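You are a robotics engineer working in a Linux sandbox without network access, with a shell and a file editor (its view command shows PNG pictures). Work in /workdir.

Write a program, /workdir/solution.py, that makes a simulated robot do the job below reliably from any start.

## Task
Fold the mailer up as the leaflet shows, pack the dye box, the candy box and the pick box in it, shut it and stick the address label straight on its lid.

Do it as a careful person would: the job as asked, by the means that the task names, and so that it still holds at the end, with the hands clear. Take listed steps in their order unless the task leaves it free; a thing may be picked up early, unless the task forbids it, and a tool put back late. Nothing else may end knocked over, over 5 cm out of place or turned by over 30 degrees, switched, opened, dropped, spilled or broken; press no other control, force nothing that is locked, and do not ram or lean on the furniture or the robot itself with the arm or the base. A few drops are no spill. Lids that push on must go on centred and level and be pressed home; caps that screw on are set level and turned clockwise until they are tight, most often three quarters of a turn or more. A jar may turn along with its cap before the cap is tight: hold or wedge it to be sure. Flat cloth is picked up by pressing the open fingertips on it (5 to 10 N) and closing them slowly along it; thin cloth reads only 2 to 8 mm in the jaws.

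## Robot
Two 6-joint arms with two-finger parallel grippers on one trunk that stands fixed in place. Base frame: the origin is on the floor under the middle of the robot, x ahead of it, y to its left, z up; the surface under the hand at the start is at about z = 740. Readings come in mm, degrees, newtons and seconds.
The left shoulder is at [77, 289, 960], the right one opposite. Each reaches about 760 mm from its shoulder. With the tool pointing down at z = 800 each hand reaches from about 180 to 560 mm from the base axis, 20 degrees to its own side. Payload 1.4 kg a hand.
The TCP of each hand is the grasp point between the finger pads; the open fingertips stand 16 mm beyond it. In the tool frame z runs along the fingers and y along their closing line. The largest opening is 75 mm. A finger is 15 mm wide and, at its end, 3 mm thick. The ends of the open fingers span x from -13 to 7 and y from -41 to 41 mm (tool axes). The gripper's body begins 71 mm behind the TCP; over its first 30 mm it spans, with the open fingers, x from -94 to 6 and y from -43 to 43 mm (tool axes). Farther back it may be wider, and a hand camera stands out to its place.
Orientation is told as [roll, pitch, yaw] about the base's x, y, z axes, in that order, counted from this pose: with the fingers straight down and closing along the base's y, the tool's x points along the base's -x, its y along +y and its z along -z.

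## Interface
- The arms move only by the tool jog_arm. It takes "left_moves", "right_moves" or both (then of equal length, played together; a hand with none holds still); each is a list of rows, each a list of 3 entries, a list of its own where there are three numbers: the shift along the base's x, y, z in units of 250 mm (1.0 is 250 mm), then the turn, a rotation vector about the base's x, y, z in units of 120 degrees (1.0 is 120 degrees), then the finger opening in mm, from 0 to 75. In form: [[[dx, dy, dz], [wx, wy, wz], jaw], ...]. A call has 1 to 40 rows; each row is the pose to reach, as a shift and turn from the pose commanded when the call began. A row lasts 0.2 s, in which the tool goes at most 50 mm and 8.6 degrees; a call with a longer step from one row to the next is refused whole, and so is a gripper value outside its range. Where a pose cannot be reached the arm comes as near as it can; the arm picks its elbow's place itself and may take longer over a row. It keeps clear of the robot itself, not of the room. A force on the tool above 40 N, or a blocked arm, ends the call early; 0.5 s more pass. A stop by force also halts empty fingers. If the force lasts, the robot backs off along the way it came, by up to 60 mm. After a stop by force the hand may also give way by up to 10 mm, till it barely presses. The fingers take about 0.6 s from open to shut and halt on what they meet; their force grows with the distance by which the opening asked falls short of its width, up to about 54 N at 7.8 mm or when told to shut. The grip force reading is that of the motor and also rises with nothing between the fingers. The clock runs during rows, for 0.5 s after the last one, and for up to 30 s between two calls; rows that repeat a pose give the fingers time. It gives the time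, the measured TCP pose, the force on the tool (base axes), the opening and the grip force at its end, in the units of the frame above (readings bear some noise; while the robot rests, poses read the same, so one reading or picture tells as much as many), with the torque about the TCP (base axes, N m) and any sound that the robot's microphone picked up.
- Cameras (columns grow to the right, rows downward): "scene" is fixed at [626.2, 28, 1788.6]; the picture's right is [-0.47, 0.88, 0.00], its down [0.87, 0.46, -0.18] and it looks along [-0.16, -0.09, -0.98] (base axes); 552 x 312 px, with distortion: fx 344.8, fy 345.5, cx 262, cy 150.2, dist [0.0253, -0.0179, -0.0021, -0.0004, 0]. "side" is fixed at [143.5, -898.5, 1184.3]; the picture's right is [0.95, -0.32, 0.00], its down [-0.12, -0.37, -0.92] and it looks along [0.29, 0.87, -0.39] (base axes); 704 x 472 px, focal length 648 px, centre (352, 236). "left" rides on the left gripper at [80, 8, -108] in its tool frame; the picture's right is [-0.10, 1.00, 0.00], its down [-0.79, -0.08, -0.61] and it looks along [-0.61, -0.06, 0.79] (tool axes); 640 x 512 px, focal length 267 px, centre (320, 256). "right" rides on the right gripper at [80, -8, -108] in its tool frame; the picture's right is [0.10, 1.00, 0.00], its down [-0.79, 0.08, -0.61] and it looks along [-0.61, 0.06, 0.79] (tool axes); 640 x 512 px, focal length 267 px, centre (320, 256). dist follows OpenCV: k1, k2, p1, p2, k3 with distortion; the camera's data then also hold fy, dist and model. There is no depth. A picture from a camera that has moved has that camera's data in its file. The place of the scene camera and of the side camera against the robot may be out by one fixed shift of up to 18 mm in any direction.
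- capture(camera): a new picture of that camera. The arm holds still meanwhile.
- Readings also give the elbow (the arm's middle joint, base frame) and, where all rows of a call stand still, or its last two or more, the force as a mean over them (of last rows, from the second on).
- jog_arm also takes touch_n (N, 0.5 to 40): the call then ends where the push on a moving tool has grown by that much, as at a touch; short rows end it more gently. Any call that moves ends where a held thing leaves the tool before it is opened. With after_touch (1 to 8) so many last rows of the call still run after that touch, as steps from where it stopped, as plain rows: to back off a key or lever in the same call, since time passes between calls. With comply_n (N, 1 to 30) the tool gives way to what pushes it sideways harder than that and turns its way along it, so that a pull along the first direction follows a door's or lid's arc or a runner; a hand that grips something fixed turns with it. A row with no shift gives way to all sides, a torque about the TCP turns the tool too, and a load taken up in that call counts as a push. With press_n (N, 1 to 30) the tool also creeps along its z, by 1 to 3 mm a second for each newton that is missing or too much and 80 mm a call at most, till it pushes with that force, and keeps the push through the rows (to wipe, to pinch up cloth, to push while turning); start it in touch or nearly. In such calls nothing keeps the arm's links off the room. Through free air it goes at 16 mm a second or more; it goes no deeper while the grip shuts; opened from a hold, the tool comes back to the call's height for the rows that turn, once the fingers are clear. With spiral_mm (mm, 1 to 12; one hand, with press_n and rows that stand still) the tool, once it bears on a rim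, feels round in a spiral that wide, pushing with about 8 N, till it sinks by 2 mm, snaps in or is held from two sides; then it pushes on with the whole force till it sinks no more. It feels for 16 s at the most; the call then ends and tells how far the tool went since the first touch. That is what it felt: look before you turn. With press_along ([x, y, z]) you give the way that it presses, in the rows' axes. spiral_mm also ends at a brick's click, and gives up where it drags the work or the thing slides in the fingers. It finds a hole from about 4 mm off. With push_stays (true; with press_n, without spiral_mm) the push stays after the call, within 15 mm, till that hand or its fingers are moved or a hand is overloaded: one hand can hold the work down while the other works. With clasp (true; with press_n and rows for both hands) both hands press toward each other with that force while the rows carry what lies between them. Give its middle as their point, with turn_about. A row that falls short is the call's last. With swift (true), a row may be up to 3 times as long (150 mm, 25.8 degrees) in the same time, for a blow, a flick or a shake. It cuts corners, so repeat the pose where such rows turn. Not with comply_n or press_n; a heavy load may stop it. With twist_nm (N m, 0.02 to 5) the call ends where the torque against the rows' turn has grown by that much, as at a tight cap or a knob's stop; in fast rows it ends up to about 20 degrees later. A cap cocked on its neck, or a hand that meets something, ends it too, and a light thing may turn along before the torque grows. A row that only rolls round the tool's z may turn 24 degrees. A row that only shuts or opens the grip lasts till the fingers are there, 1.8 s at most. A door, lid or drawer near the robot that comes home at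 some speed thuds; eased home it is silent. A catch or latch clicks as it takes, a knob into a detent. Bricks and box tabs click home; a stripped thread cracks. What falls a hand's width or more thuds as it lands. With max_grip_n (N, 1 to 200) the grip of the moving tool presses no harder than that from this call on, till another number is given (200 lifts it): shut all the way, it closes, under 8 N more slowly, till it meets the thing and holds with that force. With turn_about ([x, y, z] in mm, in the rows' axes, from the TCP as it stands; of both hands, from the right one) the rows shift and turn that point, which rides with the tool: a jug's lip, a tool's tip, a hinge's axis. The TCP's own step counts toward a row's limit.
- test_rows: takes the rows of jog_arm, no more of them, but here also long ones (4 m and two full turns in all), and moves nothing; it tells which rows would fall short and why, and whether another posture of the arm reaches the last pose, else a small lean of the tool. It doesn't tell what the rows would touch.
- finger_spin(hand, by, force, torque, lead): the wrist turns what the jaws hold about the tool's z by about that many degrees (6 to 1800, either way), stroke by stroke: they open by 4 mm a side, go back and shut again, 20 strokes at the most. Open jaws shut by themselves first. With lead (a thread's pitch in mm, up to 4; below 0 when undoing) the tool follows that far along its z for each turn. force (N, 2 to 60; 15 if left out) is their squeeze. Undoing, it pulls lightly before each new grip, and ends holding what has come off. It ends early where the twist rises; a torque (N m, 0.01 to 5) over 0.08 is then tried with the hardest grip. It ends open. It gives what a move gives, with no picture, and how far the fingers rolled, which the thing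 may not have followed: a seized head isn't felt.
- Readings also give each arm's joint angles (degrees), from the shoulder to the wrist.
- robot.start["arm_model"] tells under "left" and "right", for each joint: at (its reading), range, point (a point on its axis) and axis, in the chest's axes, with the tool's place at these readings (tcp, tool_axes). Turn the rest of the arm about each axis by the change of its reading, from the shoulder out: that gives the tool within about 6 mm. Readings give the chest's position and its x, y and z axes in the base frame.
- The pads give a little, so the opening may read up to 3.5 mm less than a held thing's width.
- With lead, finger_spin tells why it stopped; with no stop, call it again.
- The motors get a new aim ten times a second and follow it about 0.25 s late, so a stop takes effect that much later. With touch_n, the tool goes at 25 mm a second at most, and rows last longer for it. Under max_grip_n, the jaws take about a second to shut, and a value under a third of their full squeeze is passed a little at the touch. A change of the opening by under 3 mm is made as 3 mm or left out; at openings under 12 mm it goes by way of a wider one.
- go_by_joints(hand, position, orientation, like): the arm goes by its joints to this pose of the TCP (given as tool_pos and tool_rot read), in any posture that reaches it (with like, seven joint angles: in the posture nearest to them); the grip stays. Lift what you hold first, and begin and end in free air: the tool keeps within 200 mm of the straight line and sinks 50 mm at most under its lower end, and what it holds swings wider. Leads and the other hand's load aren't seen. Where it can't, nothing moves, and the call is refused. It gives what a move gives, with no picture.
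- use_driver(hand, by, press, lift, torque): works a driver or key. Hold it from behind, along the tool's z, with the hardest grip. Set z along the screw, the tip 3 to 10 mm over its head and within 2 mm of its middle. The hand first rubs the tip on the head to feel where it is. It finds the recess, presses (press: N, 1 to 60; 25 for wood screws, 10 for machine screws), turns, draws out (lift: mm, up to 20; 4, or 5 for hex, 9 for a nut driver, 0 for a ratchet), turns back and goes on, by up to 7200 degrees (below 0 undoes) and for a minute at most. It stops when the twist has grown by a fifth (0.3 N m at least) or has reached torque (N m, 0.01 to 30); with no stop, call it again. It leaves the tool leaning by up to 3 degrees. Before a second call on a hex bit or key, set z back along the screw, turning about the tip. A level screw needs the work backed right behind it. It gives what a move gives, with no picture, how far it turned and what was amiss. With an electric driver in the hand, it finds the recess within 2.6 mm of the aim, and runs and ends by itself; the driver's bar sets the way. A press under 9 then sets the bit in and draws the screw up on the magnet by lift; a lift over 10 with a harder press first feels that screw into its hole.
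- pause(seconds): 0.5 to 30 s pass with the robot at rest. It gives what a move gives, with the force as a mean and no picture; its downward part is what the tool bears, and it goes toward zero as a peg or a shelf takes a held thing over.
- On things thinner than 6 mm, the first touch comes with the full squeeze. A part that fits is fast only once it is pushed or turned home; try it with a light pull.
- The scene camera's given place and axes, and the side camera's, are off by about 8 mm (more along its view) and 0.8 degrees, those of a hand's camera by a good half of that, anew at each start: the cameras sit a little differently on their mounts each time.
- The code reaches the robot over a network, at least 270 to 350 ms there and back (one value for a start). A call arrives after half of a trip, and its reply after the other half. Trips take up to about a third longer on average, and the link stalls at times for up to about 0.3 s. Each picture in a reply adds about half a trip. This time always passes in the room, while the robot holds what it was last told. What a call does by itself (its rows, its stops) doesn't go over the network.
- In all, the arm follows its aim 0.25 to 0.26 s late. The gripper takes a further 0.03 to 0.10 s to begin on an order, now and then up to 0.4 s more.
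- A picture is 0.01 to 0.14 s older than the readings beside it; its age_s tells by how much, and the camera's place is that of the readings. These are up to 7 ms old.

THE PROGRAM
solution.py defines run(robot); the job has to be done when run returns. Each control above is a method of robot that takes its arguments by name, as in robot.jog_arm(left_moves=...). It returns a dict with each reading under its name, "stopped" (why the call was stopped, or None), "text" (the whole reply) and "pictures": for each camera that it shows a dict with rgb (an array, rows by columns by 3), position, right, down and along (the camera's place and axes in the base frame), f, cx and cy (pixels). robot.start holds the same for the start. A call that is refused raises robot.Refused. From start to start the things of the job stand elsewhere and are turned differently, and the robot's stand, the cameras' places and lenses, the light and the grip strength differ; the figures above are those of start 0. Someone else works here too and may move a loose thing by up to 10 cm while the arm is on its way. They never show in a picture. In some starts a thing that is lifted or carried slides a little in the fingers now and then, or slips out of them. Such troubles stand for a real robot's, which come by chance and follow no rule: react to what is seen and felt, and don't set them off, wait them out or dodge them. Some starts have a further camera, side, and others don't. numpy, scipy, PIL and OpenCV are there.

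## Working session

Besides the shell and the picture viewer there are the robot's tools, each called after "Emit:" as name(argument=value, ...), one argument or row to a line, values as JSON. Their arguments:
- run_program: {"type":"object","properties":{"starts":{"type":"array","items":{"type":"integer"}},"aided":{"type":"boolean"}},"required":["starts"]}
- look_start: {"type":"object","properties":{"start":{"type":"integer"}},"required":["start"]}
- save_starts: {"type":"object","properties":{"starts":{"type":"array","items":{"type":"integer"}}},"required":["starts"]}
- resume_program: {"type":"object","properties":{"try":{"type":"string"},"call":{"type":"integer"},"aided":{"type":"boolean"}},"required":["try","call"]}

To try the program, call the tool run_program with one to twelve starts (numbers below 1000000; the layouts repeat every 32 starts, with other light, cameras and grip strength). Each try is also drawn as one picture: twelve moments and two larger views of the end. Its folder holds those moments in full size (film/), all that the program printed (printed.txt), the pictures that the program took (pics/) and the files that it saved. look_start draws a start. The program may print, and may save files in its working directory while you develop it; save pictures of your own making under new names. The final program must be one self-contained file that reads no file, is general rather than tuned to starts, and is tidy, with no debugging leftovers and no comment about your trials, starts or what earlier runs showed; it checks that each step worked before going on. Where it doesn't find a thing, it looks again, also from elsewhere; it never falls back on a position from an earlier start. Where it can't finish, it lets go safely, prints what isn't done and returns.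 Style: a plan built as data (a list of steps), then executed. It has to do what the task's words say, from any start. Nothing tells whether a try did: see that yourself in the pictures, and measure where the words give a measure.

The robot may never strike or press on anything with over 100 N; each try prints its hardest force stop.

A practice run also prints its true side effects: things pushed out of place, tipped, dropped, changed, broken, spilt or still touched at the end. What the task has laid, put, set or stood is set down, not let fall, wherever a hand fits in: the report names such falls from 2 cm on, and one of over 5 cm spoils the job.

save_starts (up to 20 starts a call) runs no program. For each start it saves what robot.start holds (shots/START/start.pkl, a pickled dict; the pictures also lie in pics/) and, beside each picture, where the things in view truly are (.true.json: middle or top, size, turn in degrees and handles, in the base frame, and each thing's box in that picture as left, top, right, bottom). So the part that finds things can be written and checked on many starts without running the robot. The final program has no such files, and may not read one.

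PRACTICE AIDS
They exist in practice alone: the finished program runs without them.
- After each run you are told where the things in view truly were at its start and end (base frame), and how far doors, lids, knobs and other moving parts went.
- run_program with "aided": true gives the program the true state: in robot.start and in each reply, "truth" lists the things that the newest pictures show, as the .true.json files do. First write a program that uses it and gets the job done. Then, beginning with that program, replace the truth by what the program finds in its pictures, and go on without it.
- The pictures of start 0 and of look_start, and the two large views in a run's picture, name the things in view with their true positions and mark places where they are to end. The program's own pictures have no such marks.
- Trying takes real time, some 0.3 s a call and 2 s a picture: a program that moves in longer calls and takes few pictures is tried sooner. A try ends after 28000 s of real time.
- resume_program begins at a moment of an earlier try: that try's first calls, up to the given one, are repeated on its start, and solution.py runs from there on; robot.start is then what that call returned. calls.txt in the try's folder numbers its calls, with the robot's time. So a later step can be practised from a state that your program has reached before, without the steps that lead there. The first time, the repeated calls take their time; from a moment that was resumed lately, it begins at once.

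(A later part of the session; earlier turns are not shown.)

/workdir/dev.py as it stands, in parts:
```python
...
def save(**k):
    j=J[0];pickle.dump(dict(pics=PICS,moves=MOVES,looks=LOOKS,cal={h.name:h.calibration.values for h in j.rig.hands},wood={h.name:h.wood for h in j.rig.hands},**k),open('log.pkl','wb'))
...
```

View /workdir/ends147.png

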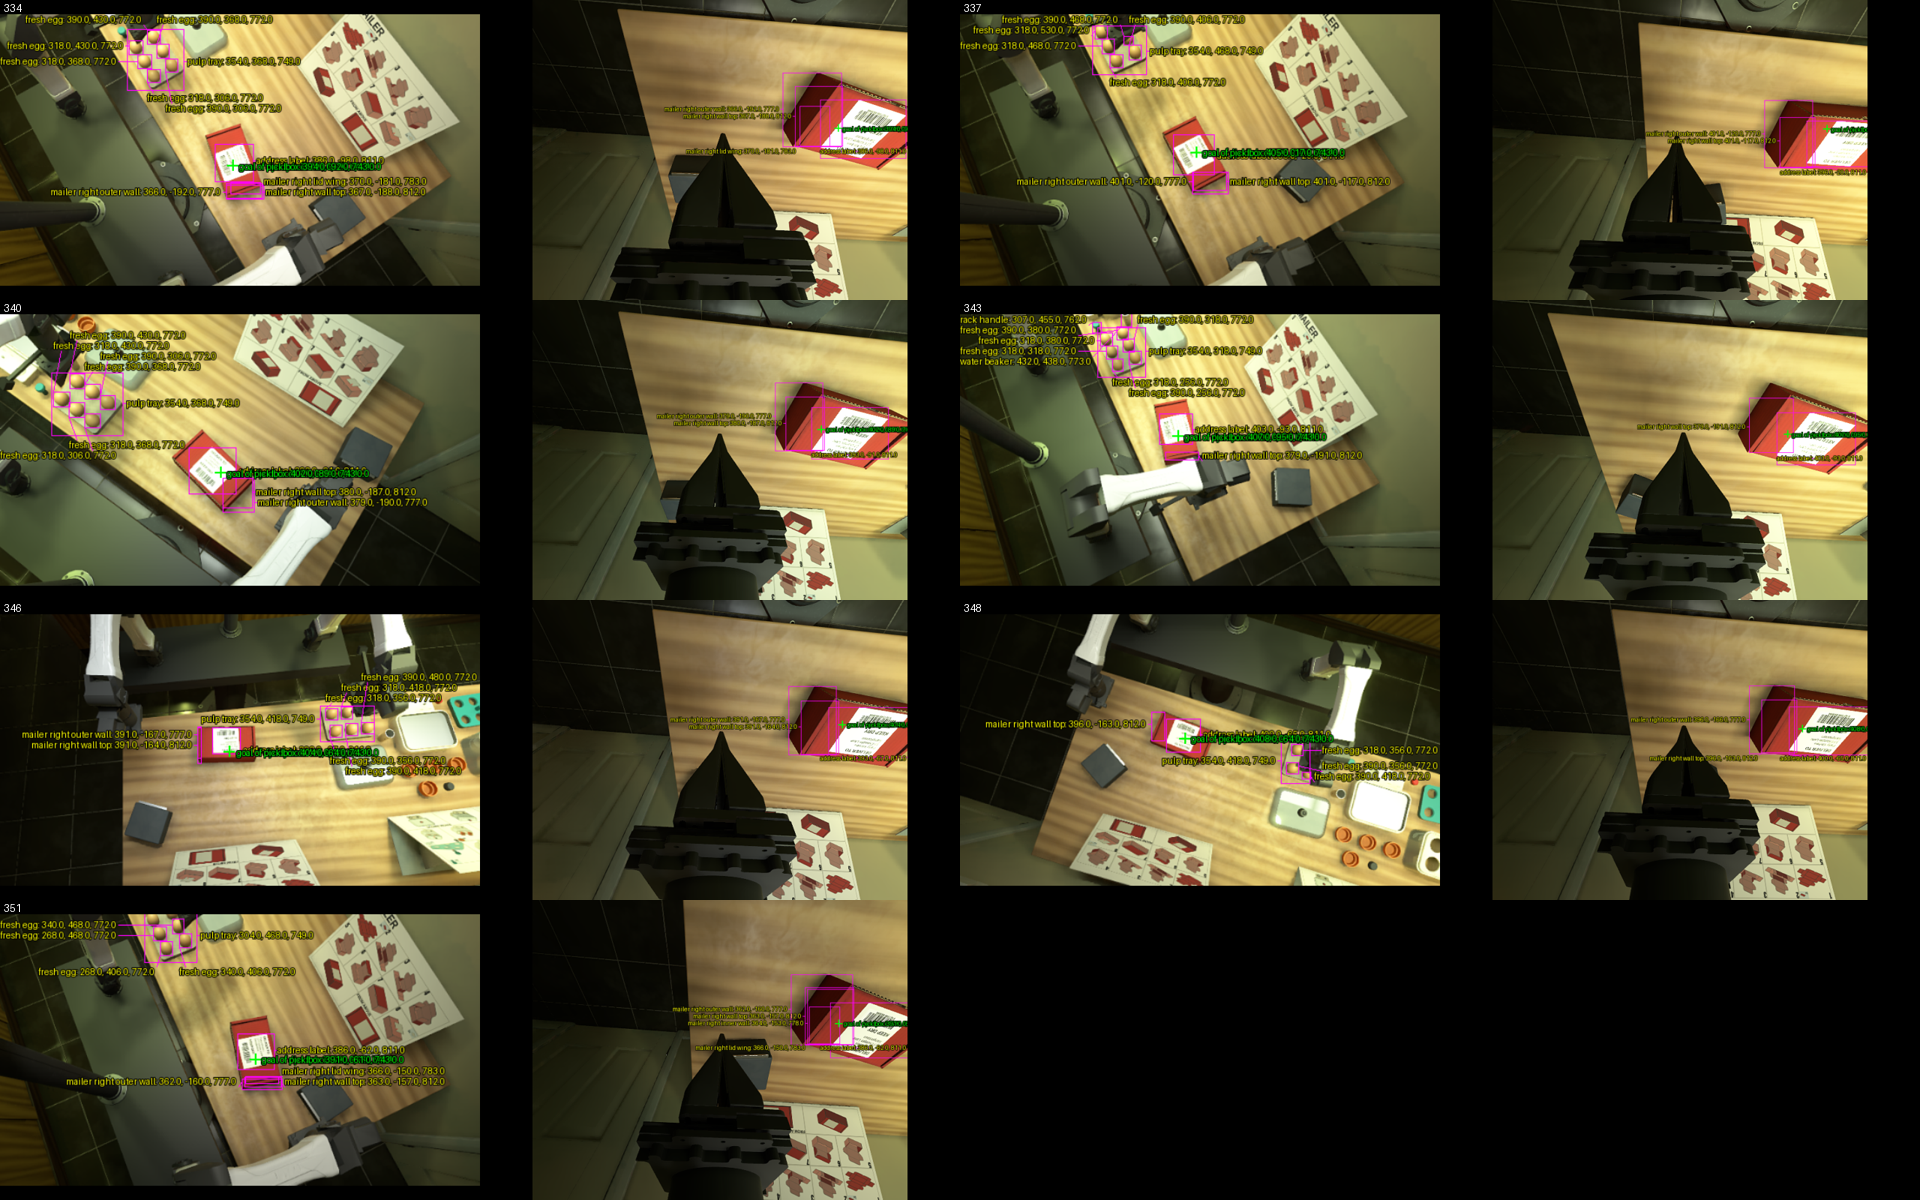

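Emit:
run_program(
  starts=[355,356,357,358,359],
)

```text
start 355: the program ran to its end; ended at 1479 s after 692 calls; force stops 0; side effects: none; picture: runs/148_start355/film.png
truly, at the start (base frame, mm): mailer middle [424.0, -26.0, 741.0], turned -99.0 degrees; dye box middle [614.0, 205.0, 748.0], turned -121.0 degrees; mailer inside top [428.0, -27.0, 743.0], turned -99.0 degrees; candy box middle [496.0, 313.0, 748.0], turned -177.0 degrees; pick box middle [371.0, -345.0, 748.0], turned -115.0 degrees; address label middle [547.0, -272.0, 815.0], turned -117.0 degrees; mailer left front ear middle [352.0, 113.0, 741.0], turned to -0.0 degrees (shut 90.0, open 0.0); mailer front wall middle [331.0, -12.0, 741.0], turned to 0.0 degrees (shut 90.0, open 0.0); mailer left outer wall middle [445.0, 110.0, 741.0], turned to -0.0 degrees (shut 90.0, open 0.0); mailer left wall top middle [451.0, 148.0, 741.0], turned to 0.0 degrees (shut 90.0, open 0.0); mailer right front ear middle [313.0, -137.0, 741.0], turned to -0.0 degrees (shut 90.0, open 0.0); mailer left inner wall middle [457.0, 186.0, 741.0], turned to 0.0 degrees (shut 90.0, open 0.0); mailer right wall top middle [397.0, -201.0, 741.0], turned to 0.0 degrees (shut 90.0, open 0.0); mailer right outer wall middle [403.0, -163.0, 741.0], turned to -0.0 degrees (shut 90.0, open 0.0); mailer right inner wall middle [391.0, -238.0, 741.0], turned to 0.0 degrees (shut 90.0, open 0.0); mailer left back ear middle [535.0, 84.0, 741.0], turned to 0.0 degrees (shut 90.0, open 0.0)
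truly, at the end (base frame, mm): mailer middle [404.0, -23.0, 741.0], turned -97.0 degrees; dye box middle [404.0, -24.0, 751.0], turned 174.0 degrees; mailer inside top [408.0, -23.0, 743.0], turned -97.0 degrees; candy box middle [398.0, -22.0, 767.0], turned 176.0 degrees; pick box middle [400.0, -24.0, 782.0], turned -8.0 degrees; address label middle [402.0, -25.0, 811.0], turned -96.0 degrees; fresh egg middle [318.0, 406.0, 772.0], turned -90.0 degrees; fresh egg middle [390.0, 406.0, 772.0], turned -90.0 degrees; fresh egg middle [318.0, 468.0, 772.0], turned -90.0 degrees; fresh egg middle [390.0, 468.0, 772.0], turned -90.0 degrees; pulp tray middle [354.0, 468.0, 749.0], turned -90.0 degrees; fresh egg middle [318.0, 530.0, 772.0], turned -90.0 degrees; mailer right wall top middle [392.0, -122.0, 812.0], turned to 81.6 degrees (shut 90.0, open 0.0); mailer right outer wall middle [392.0, -126.0, 777.0], turned to 89.7 degrees (shut 90.0, open 0.0); mailer right front ear middle [359.0, -118.0, 775.0], turned to 89.5 degrees (shut 90.0, open 0.0); mailer right inner wall middle [392.0, -119.0, 778.0], turned to 97.7 degrees (shut 90.0, open 0.0)
truly, parts that move: mailer left front ear turns from 90 (shut) to 0 (open) degrees: -0 at the start, -45 to 157.5 on the way, 89.5 at the end; mailer front wall turns from 90 (shut) to 0 (open) degrees: 0 at the start, 0 to 152.4 on the way, 89.3 at the end; mailer left outer wall turns from 90 (shut) to 0 (open) degrees: -0 at the start, -1.8 to 89.9 on the way, 89.7 at the end; mailer left wall top turns from 90 (shut) to 0 (open) degrees: 0 at the start, -1 to 98 on the way, 82.8 at the end; mailer right front ear turns from 90 (shut) to 0 (open) degrees: -0 at the start, -45 to 157 on the way, 89.5 at the end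; mailer left inner wall turns from 90 (shut) to 0 (open) degrees: 0 at the start, 0 to 107.1 on the way, 96.6 at the end; mailer right wall top turns from 90 (shut) to 0 (open) degrees: 0 at the start, -0.8 to 97.7 on the way, 81.6 at the end; mailer right outer wall turns from 90 (shut) to 0 (open) degrees: -0 at the start, -0.1 to 90 on the way, 89.7 at the end

start 356: the program ran to its end; ended at 1490 s after 711 calls; force stops 0; side effects: none; picture: runs/148_start356/film.png
truly, at the start (base frame, mm): mailer middle [340.0, -74.0, 741.0], turned -57.0 degrees; dye box middle [239.0, 252.0, 748.0], turned -1.0 degrees; mailer inside top [343.0, -72.0, 743.0], turned -57.0 degrees; candy box middle [354.0, 263.0, 748.0], turned 7.0 degrees; pick box middle [340.0, -382.0, 748.0], turned 66.0 degrees; address label middle [516.0, -380.0, 815.0], turned -90.0 degrees; mailer front wall middle [261.0, -125.0, 741.0], turned to 0.0 degrees (shut 90.0, open 0.0); mailer right front ear middle [330.0, -231.0, 741.0], turned to -0.0 degrees (shut 90.0, open 0.0); mailer left wall top middle [244.0, 75.0, 741.0], turned to 0.0 degrees (shut 90.0, open 0.0); mailer left outer wall middle [265.0, 42.0, 741.0], turned to -0.0 degrees (shut 90.0, open 0.0); mailer left inner wall middle [224.0, 106.0, 741.0], turned to 0.0 degrees (shut 90.0, open 0.0); mailer right outer wall middle [414.0, -191.0, 741.0], turned to -0.0 degrees (shut 90.0, open 0.0); mailer left back ear middle [350.0, 82.0, 741.0], turned to 0.0 degrees (shut 90.0, open 0.0); mailer left front ear middle [194.0, -18.0, 741.0], turned to -0.0 degrees (shut 90.0, open 0.0); mailer right wall top middle [435.0, -223.0, 741.0], turned to 0.0 degrees (shut 90.0, open 0.0); mailer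 right inner wall middle [455.0, -255.0, 741.0], turned to 0.0 degrees (shut 90.0, open 0.0)
truly, at the end (base frame, mm): mailer middle [406.0, -80.0, 741.0], turned -103.0 degrees; dye box middle [403.0, -78.0, 751.0], turned 168.0 degrees; mailer inside top [410.0, -81.0, 743.0], turned -103.0 degrees; candy box middle [404.0, -77.0, 767.0], turned -11.0 degrees; pick box middle [402.0, -79.0, 782.0], turned -13.0 degrees; address label middle [401.0, -75.0, 811.0], turned -100.0 degrees; fresh egg middle [290.0, 356.0, 772.0], turned -90.0 degrees; fresh egg middle [290.0, 418.0, 772.0], turned -90.0 degrees; fresh egg middle [218.0, 356.0, 772.0], turned -90.0 degrees; mailer right wall top middle [383.0, -178.0, 812.0], turned to 80.9 degrees (shut 90.0, open 0.0); fresh egg middle [218.0, 418.0, 772.0], turned -90.0 degrees; cooker lid middle [437.0, 428.0, 778.0], turned -88.0 degrees; pulp tray middle [254.0, 418.0, 749.0], turned -90.0 degrees; fresh egg middle [290.0, 480.0, 772.0], turned -90.0 degrees; mailer right outer wall middle [383.0, -181.0, 777.0], turned to 89.7 degrees (shut 90.0, open 0.0); mailer right front ear middle [351.0, -170.0, 775.0], turned to 89.5 degrees (shut 90.0, open 0.0)
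truly, parts that move: mailer front wall turns from 90 (shut) to 0 (open) degrees: 0 at the start, 0 to 152.4 on the way, 89.3 at the end; mailer right front ear turns from 90 (shut) to 0 (open) degrees: -0 at the start, -44.9 to 158 on the way, 89.5 at the end; mailer left wall top turns from 90 (shut) to 0 (open) degrees: 0 at the start, -1.4 to 97.9 on the way, 83.9 at the end; mailer left outer wall turns from 90 (shut) to 0 (open) degrees: -0 at the start, -1.8 to 90.3 on the way, 89.6 at the end; mailer left inner wall turns from 90 (shut) to 0 (open) degrees: 0 at the start, 0 to 105.6 on the way, 95.5 at the end; mailer right outer wall turns from 90 (shut) to 0 (open) degrees: -0 at the start, -0.7 to 90.3 on the way, 89.7 at the end; mailer left back ear turns from 90 (shut) to 0 (open) degrees: 0 at the start, 0 to 158.5 on the way, 89.5 at the end; mailer left front ear turns from 90 (shut) to 0 (open) degrees: -0 at the start, -44.9 to 156.9 on the way, 89.5 at the end

start 357: the program ran to its end; ended at 1504 s after 680 calls; force stops 0; side effects: none; picture: runs/148_start357/film.png
truly, at the start (base frame, mm): mailer middle [392.0, -123.0, 741.0], turned -113.0 degrees; dye box middle [354.0, 125.0, 748.0], turned 36.0 degrees; mailer inside top [395.0, -124.0, 743.0], turned -113.0 degrees; candy box middle [649.0, 111.0, 748.0], turned -82.0 degrees; pick box middle [461.0, -431.0, 748.0], turned 54.0 degrees; address label middle [598.0, -422.0, 815.0], turned -88.0 degrees; mailer left front ear middle [357.0, 30.0, 741.0], turned to -0.0 degrees (shut 90.0, open 0.0); mailer front wall middle [306.0, -86.0, 741.0], turned to 0.0 degrees (shut 90.0, open 0.0); mailer left outer wall middle [447.0, 5.0, 741.0], turned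 to -0.0 degrees (shut 90.0, open 0.0); mailer left wall top middle [462.0, 40.0, 741.0], turned to 0.0 degrees (shut 90.0, open 0.0); mailer right front ear middle [257.0, -202.0, 741.0], turned to -0.0 degrees (shut 90.0, open 0.0); mailer left inner wall middle [477.0, 74.0, 741.0], turned to 0.0 degrees (shut 90.0, open 0.0); mailer left back ear middle [527.0, -43.0, 741.0], turned to 0.0 degrees (shut 90.0, open 0.0); mailer back wall middle [478.0, -160.0, 741.0], turned to -0.0 degrees (shut 90.0, open 0.0); mailer right outer wall middle [337.0, -250.0, 741.0], turned to -0.0 degrees (shut 90.0, open 0.0); mailer right inner wall middle [307.0, -320.0, 741.0], turned to 0.0 degrees (shut 90.0, open 0.0)
truly, at the end (base frame, mm): mailer middle [403.0, -93.0, 741.0], turned -105.0 degrees; dye box middle [402.0, -93.0, 751.0], turned 170.0 degrees; mailer inside top [407.0, -94.0, 743.0], turned -105.0 degrees; candy box middle [401.0, -94.0, 767.0], turned -18.0 degrees; pick box middle [399.0, -95.0, 782.0], turned -15.0 degrees; address label middle [396.0, -95.0, 811.0], turned -104.0 degrees; fresh egg middle [318.0, 306.0, 772.0], turned -90.0 degrees; fresh egg middle [318.0, 368.0, 772.0], turned -90.0 degrees; fresh egg middle [390.0, 306.0, 772.0], turned -90.0 degrees; fresh egg middle [390.0, 368.0, 772.0], turned -90.0 degrees; fresh egg middle [318.0, 430.0, 772.0], turned -90.0 degrees; pulp tray middle [354.0, 368.0, 749.0], turned -90.0 degrees; fresh egg middle [390.0, 430.0, 772.0], turned -90.0 degrees; mailer right wall top middle [377.0, -190.0, 812.0], turned to 80.9 degrees (shut 90.0, open 0.0); mailer right outer wall middle [376.0, -193.0, 777.0], turned to 89.7 degrees (shut 90.0, open 0.0); mailer right lid wing middle [381.0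, -182.0, 783.0], turned to 90.3 degrees (shut 90.0, open 0.0)
truly, parts that move: mailer left front ear turns from 90 (shut) to 0 (open) degrees: -0 at the start, -43.3 to 157.2 on the way, 89.5 at the end; mailer front wall turns from 90 (shut) to 0 (open) degrees: 0 at the start, 0 to 152 on the way, 89.3 at the end; mailer left outer wall turns from 90 (shut) to 0 (open) degrees: -0 at the start, -0.4 to 90.3 on the way, 89.6 at the end; mailer left wall top turns from 90 (shut) to 0 (open) degrees: 0 at the start, -0.9 to 97.7 on the way, 83.1 at the end; mailer right front ear turns from 90 (shut) to 0 (open) degrees: -0 at the start, -43.3 to 157.1 on the way, 89.5 at the end; mailer left inner wall turns from 90 (shut) to 0 (open) degrees: 0 at the start, 0 to 110 on the way, 96.3 at the end; mailer left back ear turns from 90 (shut) to 0 (open) degrees: 0 at the start, 0 to 159.5 on the way, 89.5 at the end; mailer back wall turns from 90 (shut) to 0 (open) degrees: -0 at the start, -9.5 to 91.1 on the way, 91.1 at the end

start 358: the program ran to its end; ended at 1412 s after 665 calls; force stops 0; side effects: none; picture: runs/148_start358/film.png
truly, at the start (base frame, mm): mailer middle [320.0, -88.0, 741.0], turned -102.0 degrees; dye box middle [570.0, 247.0, 748.0], turned -51.0 degrees; mailer inside top [324.0, -89.0, 743.0], turned -102.0 degrees; candy box middle [506.0, 139.0, 748.0], turned 84.0 degrees; pick box middle [473.0, -372.0, 748.0], turned -20.0 degrees; address label middle [575.0, -322.0, 815.0], turned -87.0 degrees; mailer left wall top middle [358.0, 85.0, 741.0], turned to 0.0 degrees (shut 90.0, open 0.0); mailer left outer wall middle [350.0, 48.0, 741.0], turned to -0.0 degrees (shut 90.0, open 0.0);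 mailer left inner wall middle [366.0, 122.0, 741.0], turned to 0.0 degrees (shut 90.0, open 0.0); mailer left front ear middle [257.0, 56.0, 741.0], turned to -0.0 degrees (shut 90.0, open 0.0); mailer left back ear middle [438.0, 16.0, 741.0], turned to 0.0 degrees (shut 90.0, open 0.0); mailer front wall middle [228.0, -67.0, 741.0], turned to 0.0 degrees (shut 90.0, open 0.0); mailer back wall middle [412.0, -108.0, 741.0], turned to -0.0 degrees (shut 90.0, open 0.0); mailer left lid wing middle [528.0, -13.0, 741.0], turned to 0.0 degrees (shut 90.0, open 0.0); mailer right inner wall middle [274.0, -297.0, 741.0], turned to 0.0 degrees (shut 90.0, open 0.0); fresh egg middle [340.0, 356.0, 772.0], turned -90.0 degrees
truly, at the end (base frame, mm): mailer middle [405.0, -73.0, 741.0], turned -99.0 degrees; dye box middle [405.0, -75.0, 751.0], turned 172.0 degrees; mailer inside top [409.0, -74.0, 743.0], turned -99.0 degrees; candy box middle [402.0, -74.0, 767.0], turned 170.0 degrees; pick box middle [402.0, -76.0, 782.0], turned -12.0 degrees; address label middle [399.0, -75.0, 811.0], turned -96.0 degrees; fresh egg middle [340.0, 356.0, 772.0], turned -90.0 degrees; fresh egg middle [268.0, 356.0, 772.0], turned -90.0 degrees; fresh egg middle [340.0, 418.0, 772.0], turned -90.0 degrees; fresh egg middle [268.0, 418.0, 772.0], turned -90.0 degrees; pulp tray middle [304.0, 418.0, 749.0], turned -90.0 degrees; mailer right wall top middle [389.0, -172.0, 812.0], turned to 79.3 degrees (shut 90.0, open 0.0); fresh egg middle [340.0, 480.0, 772.0], turned -90.0 degrees; fresh egg middle [268.0, 480.0, 772.0], turned -90.0 degrees; cooker lid middle [487.0, 428.0, 778.0], turned -88.0 degrees; mailer right outer wall middle [389.0, -176.0, 777.0], turned to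 89.7 degrees (shut 90.0, open 0.0)
truly, parts that move: mailer left wall top turns from 90 (shut) to 0 (open) degrees: 0 at the start, -1.1 to 97.9 on the way, 80.5 at the end; mailer left outer wall turns from 90 (shut) to 0 (open) degrees: -0 at the start, -0.4 to 90 on the way, 89.7 at the end; mailer left inner wall turns from 90 (shut) to 0 (open) degrees: 0 at the start, 0 to 111 on the way, 98.8 at the end; mailer left front ear turns from 90 (shut) to 0 (open) degrees: -0 at the start, -43.4 to 157.3 on the way, 89.5 at the end; mailer left back ear turns from 90 (shut) to 0 (open) degrees: 0 at the start, 0 to 160.2 on the way, 89.5 at the end; mailer front wall turns from 90 (shut) to 0 (open) degrees: 0 at the start, 0 to 152 on the way, 89.3 at the end; mailer back wall turns from 90 (shut) to 0 (open) degrees: -0 at the start, -6.8 to 91.1 on the way, 91.1 at the end; mailer left lid wing turns from 90 (shut) to 0 (open) degrees: 0 at the start, 0 to 159.4 on the way, 89.2 at the end

start 359: the program ran to its end; ended at 1418 s after 675 calls; force stops 0; side effects: none; picture: runs/148_start359/film.png
truly, at the start (base frame, mm): mailer middle [313.0, -97.0, 741.0], turned -90.0 degrees; dye box middle [461.0, 221.0, 748.0], turned 178.0 degrees; mailer inside top [317.0, -97.0, 743.0], turned -90.0 degrees; candy box middle [470.0, 99.0, 748.0], turned -95.0 degrees; pick box middle [462.0, -398.0, 748.0], turned -116.0 degrees; address label middle [569.0, -409.0, 815.0], turned -86.0 degrees; fresh egg middle [268.0, 430.0, 772.0], turned -90.0 degrees; fresh egg middle [268.0, 368.0, 772.0], turned -90.0 degrees; fresh egg middle [340.0, 430.0, 772.0], turned -90.0 degrees; fresh egg middle [340.0, 368.0, 772.0], turned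 -90.0 degrees; fresh egg middle [268.0, 306.0, 772.0], turned -90.0 degrees; pulp tray middle [304.0, 368.0, 749.0], turned -90.0 degrees; fresh egg middle [340.0, 306.0, 772.0], turned -90.0 degrees; rack handle middle [257.0, 505.0, 762.0], turned -90.0 degrees; water beaker middle [382.0, 488.0, 773.0], turned -90.0 degrees; cooker lid middle [487.0, 378.0, 778.0], turned -88.0 degrees
truly, at the end (base frame, mm): mailer middle [409.0, -83.0, 741.0], turned -104.0 degrees; dye box middle [404.0, -86.0, 751.0], turned 166.0 degrees; mailer inside top [413.0, -84.0, 743.0], turned -104.0 degrees; candy box middle [405.0, -82.0, 767.0], turned -13.0 degrees; pick box middle [407.0, -88.0, 782.0], turned 166.0 degrees; address label middle [403.0, -84.0, 811.0], turned -102.0 degrees; fresh egg middle [340.0, 306.0, 772.0], turned -90.0 degrees; fresh egg middle [340.0, 368.0, 772.0], turned -90.0 degrees; fresh egg middle [268.0, 306.0, 772.0], turned -90.0 degrees; fresh egg middle [268.0, 368.0, 772.0], turned -90.0 degrees; fresh egg middle [340.0, 430.0, 772.0], turned -90.0 degrees; pulp tray middle [304.0, 368.0, 749.0], turned -90.0 degrees; fresh egg middle [268.0, 430.0, 772.0], turned -90.0 degrees; mailer right wall top middle [384.0, -180.0, 812.0], turned to 80.4 degrees (shut 90.0, open 0.0); cooker lid middle [487.0, 378.0, 778.0], turned -88.0 degrees; water beaker middle [382.0, 488.0, 773.0], turned -90.0 degrees
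truly, parts that move: mailer left inner wall turns from 90 (shut) to 0 (open) degrees: 0 at the start, 0 to 110.4 on the way, 97.6 at the end; mailer right inner wall turns from 90 (shut) to 0 (open) degrees: 0 at the start, 0 to 112.5 on the way, 98.9 at the end; mailer right wall top turns from 90 (shut) to 0 (open) degrees: 0 at the start, -1.4 to 95.8 on the way, 80.4 at the end; mailer right outer wall turns from 90 (shut) to 0 (open) degrees: -0 at the start, -0.1 to 90 on the way, 89.7 at the end; mailer right back ear turns from 90 (shut) to 0 (open) degrees: 0 at the start, 0 to 159.9 on the way, 89.5 at the end; mailer right lid wing turns from 90 (shut) to 0 (open) degrees: 0 at the start, 0 to 161.1 on the way, 89.2 at the end; mailer left outer wall turns from 90 (shut) to 0 (open) degrees: -0 at the start, -1.3 to 90.3 on the way, 89.7 at the end; mailer left back ear turns from 90 (shut) to 0 (open) degrees: 0 at the start, 0 to 160.2 on the way, 89.5 at the end
```

```bash
cd /workdir; for s in 355 356 357 358 359; do echo "== $s"; tail -n 12 runs/148_start$s/printed.txt | cut -c1-200; grep -ciE "not done|again|slip" runs/148_start$s/printed.txt; done
python3 - <<'E'
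from PIL import Image, ImageDraw
ss=[355,356,357,358,359]
W=Image.new('RGB',(1920,900))
for i,s in enumerate(ss):
    im=Image.open(f'/workdir/runs/148_start{s}/film.png').convert('RGB')
    im=im.crop((0,im.height-400,1280,im.height)).resize((960,300))
    ImageDraw.Draw(im).text((4,2),str(s),fill='white')
    W.paste(im,((i%2)*960,(i//2)*300))
W.save('/workdir/ends148.png')
E
```

```text
== 355
0
== 356
0
== 357
0
== 358
0
== 359
0
```

View /workdir/ends148.png

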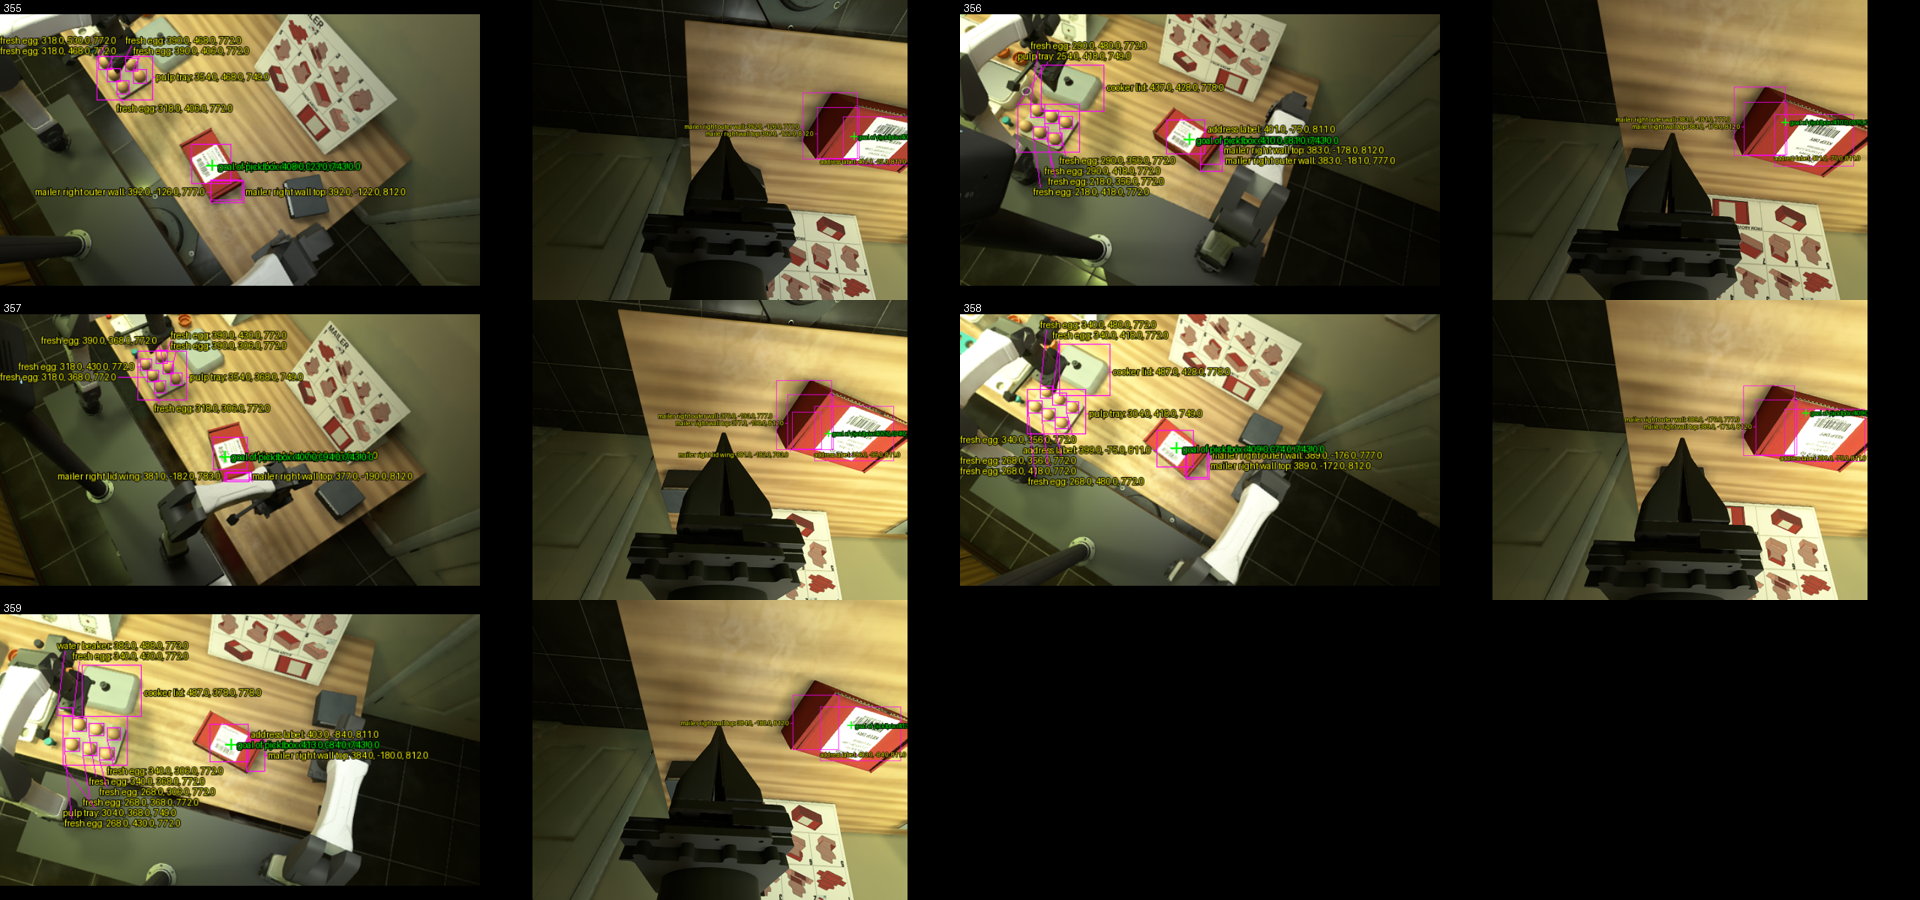

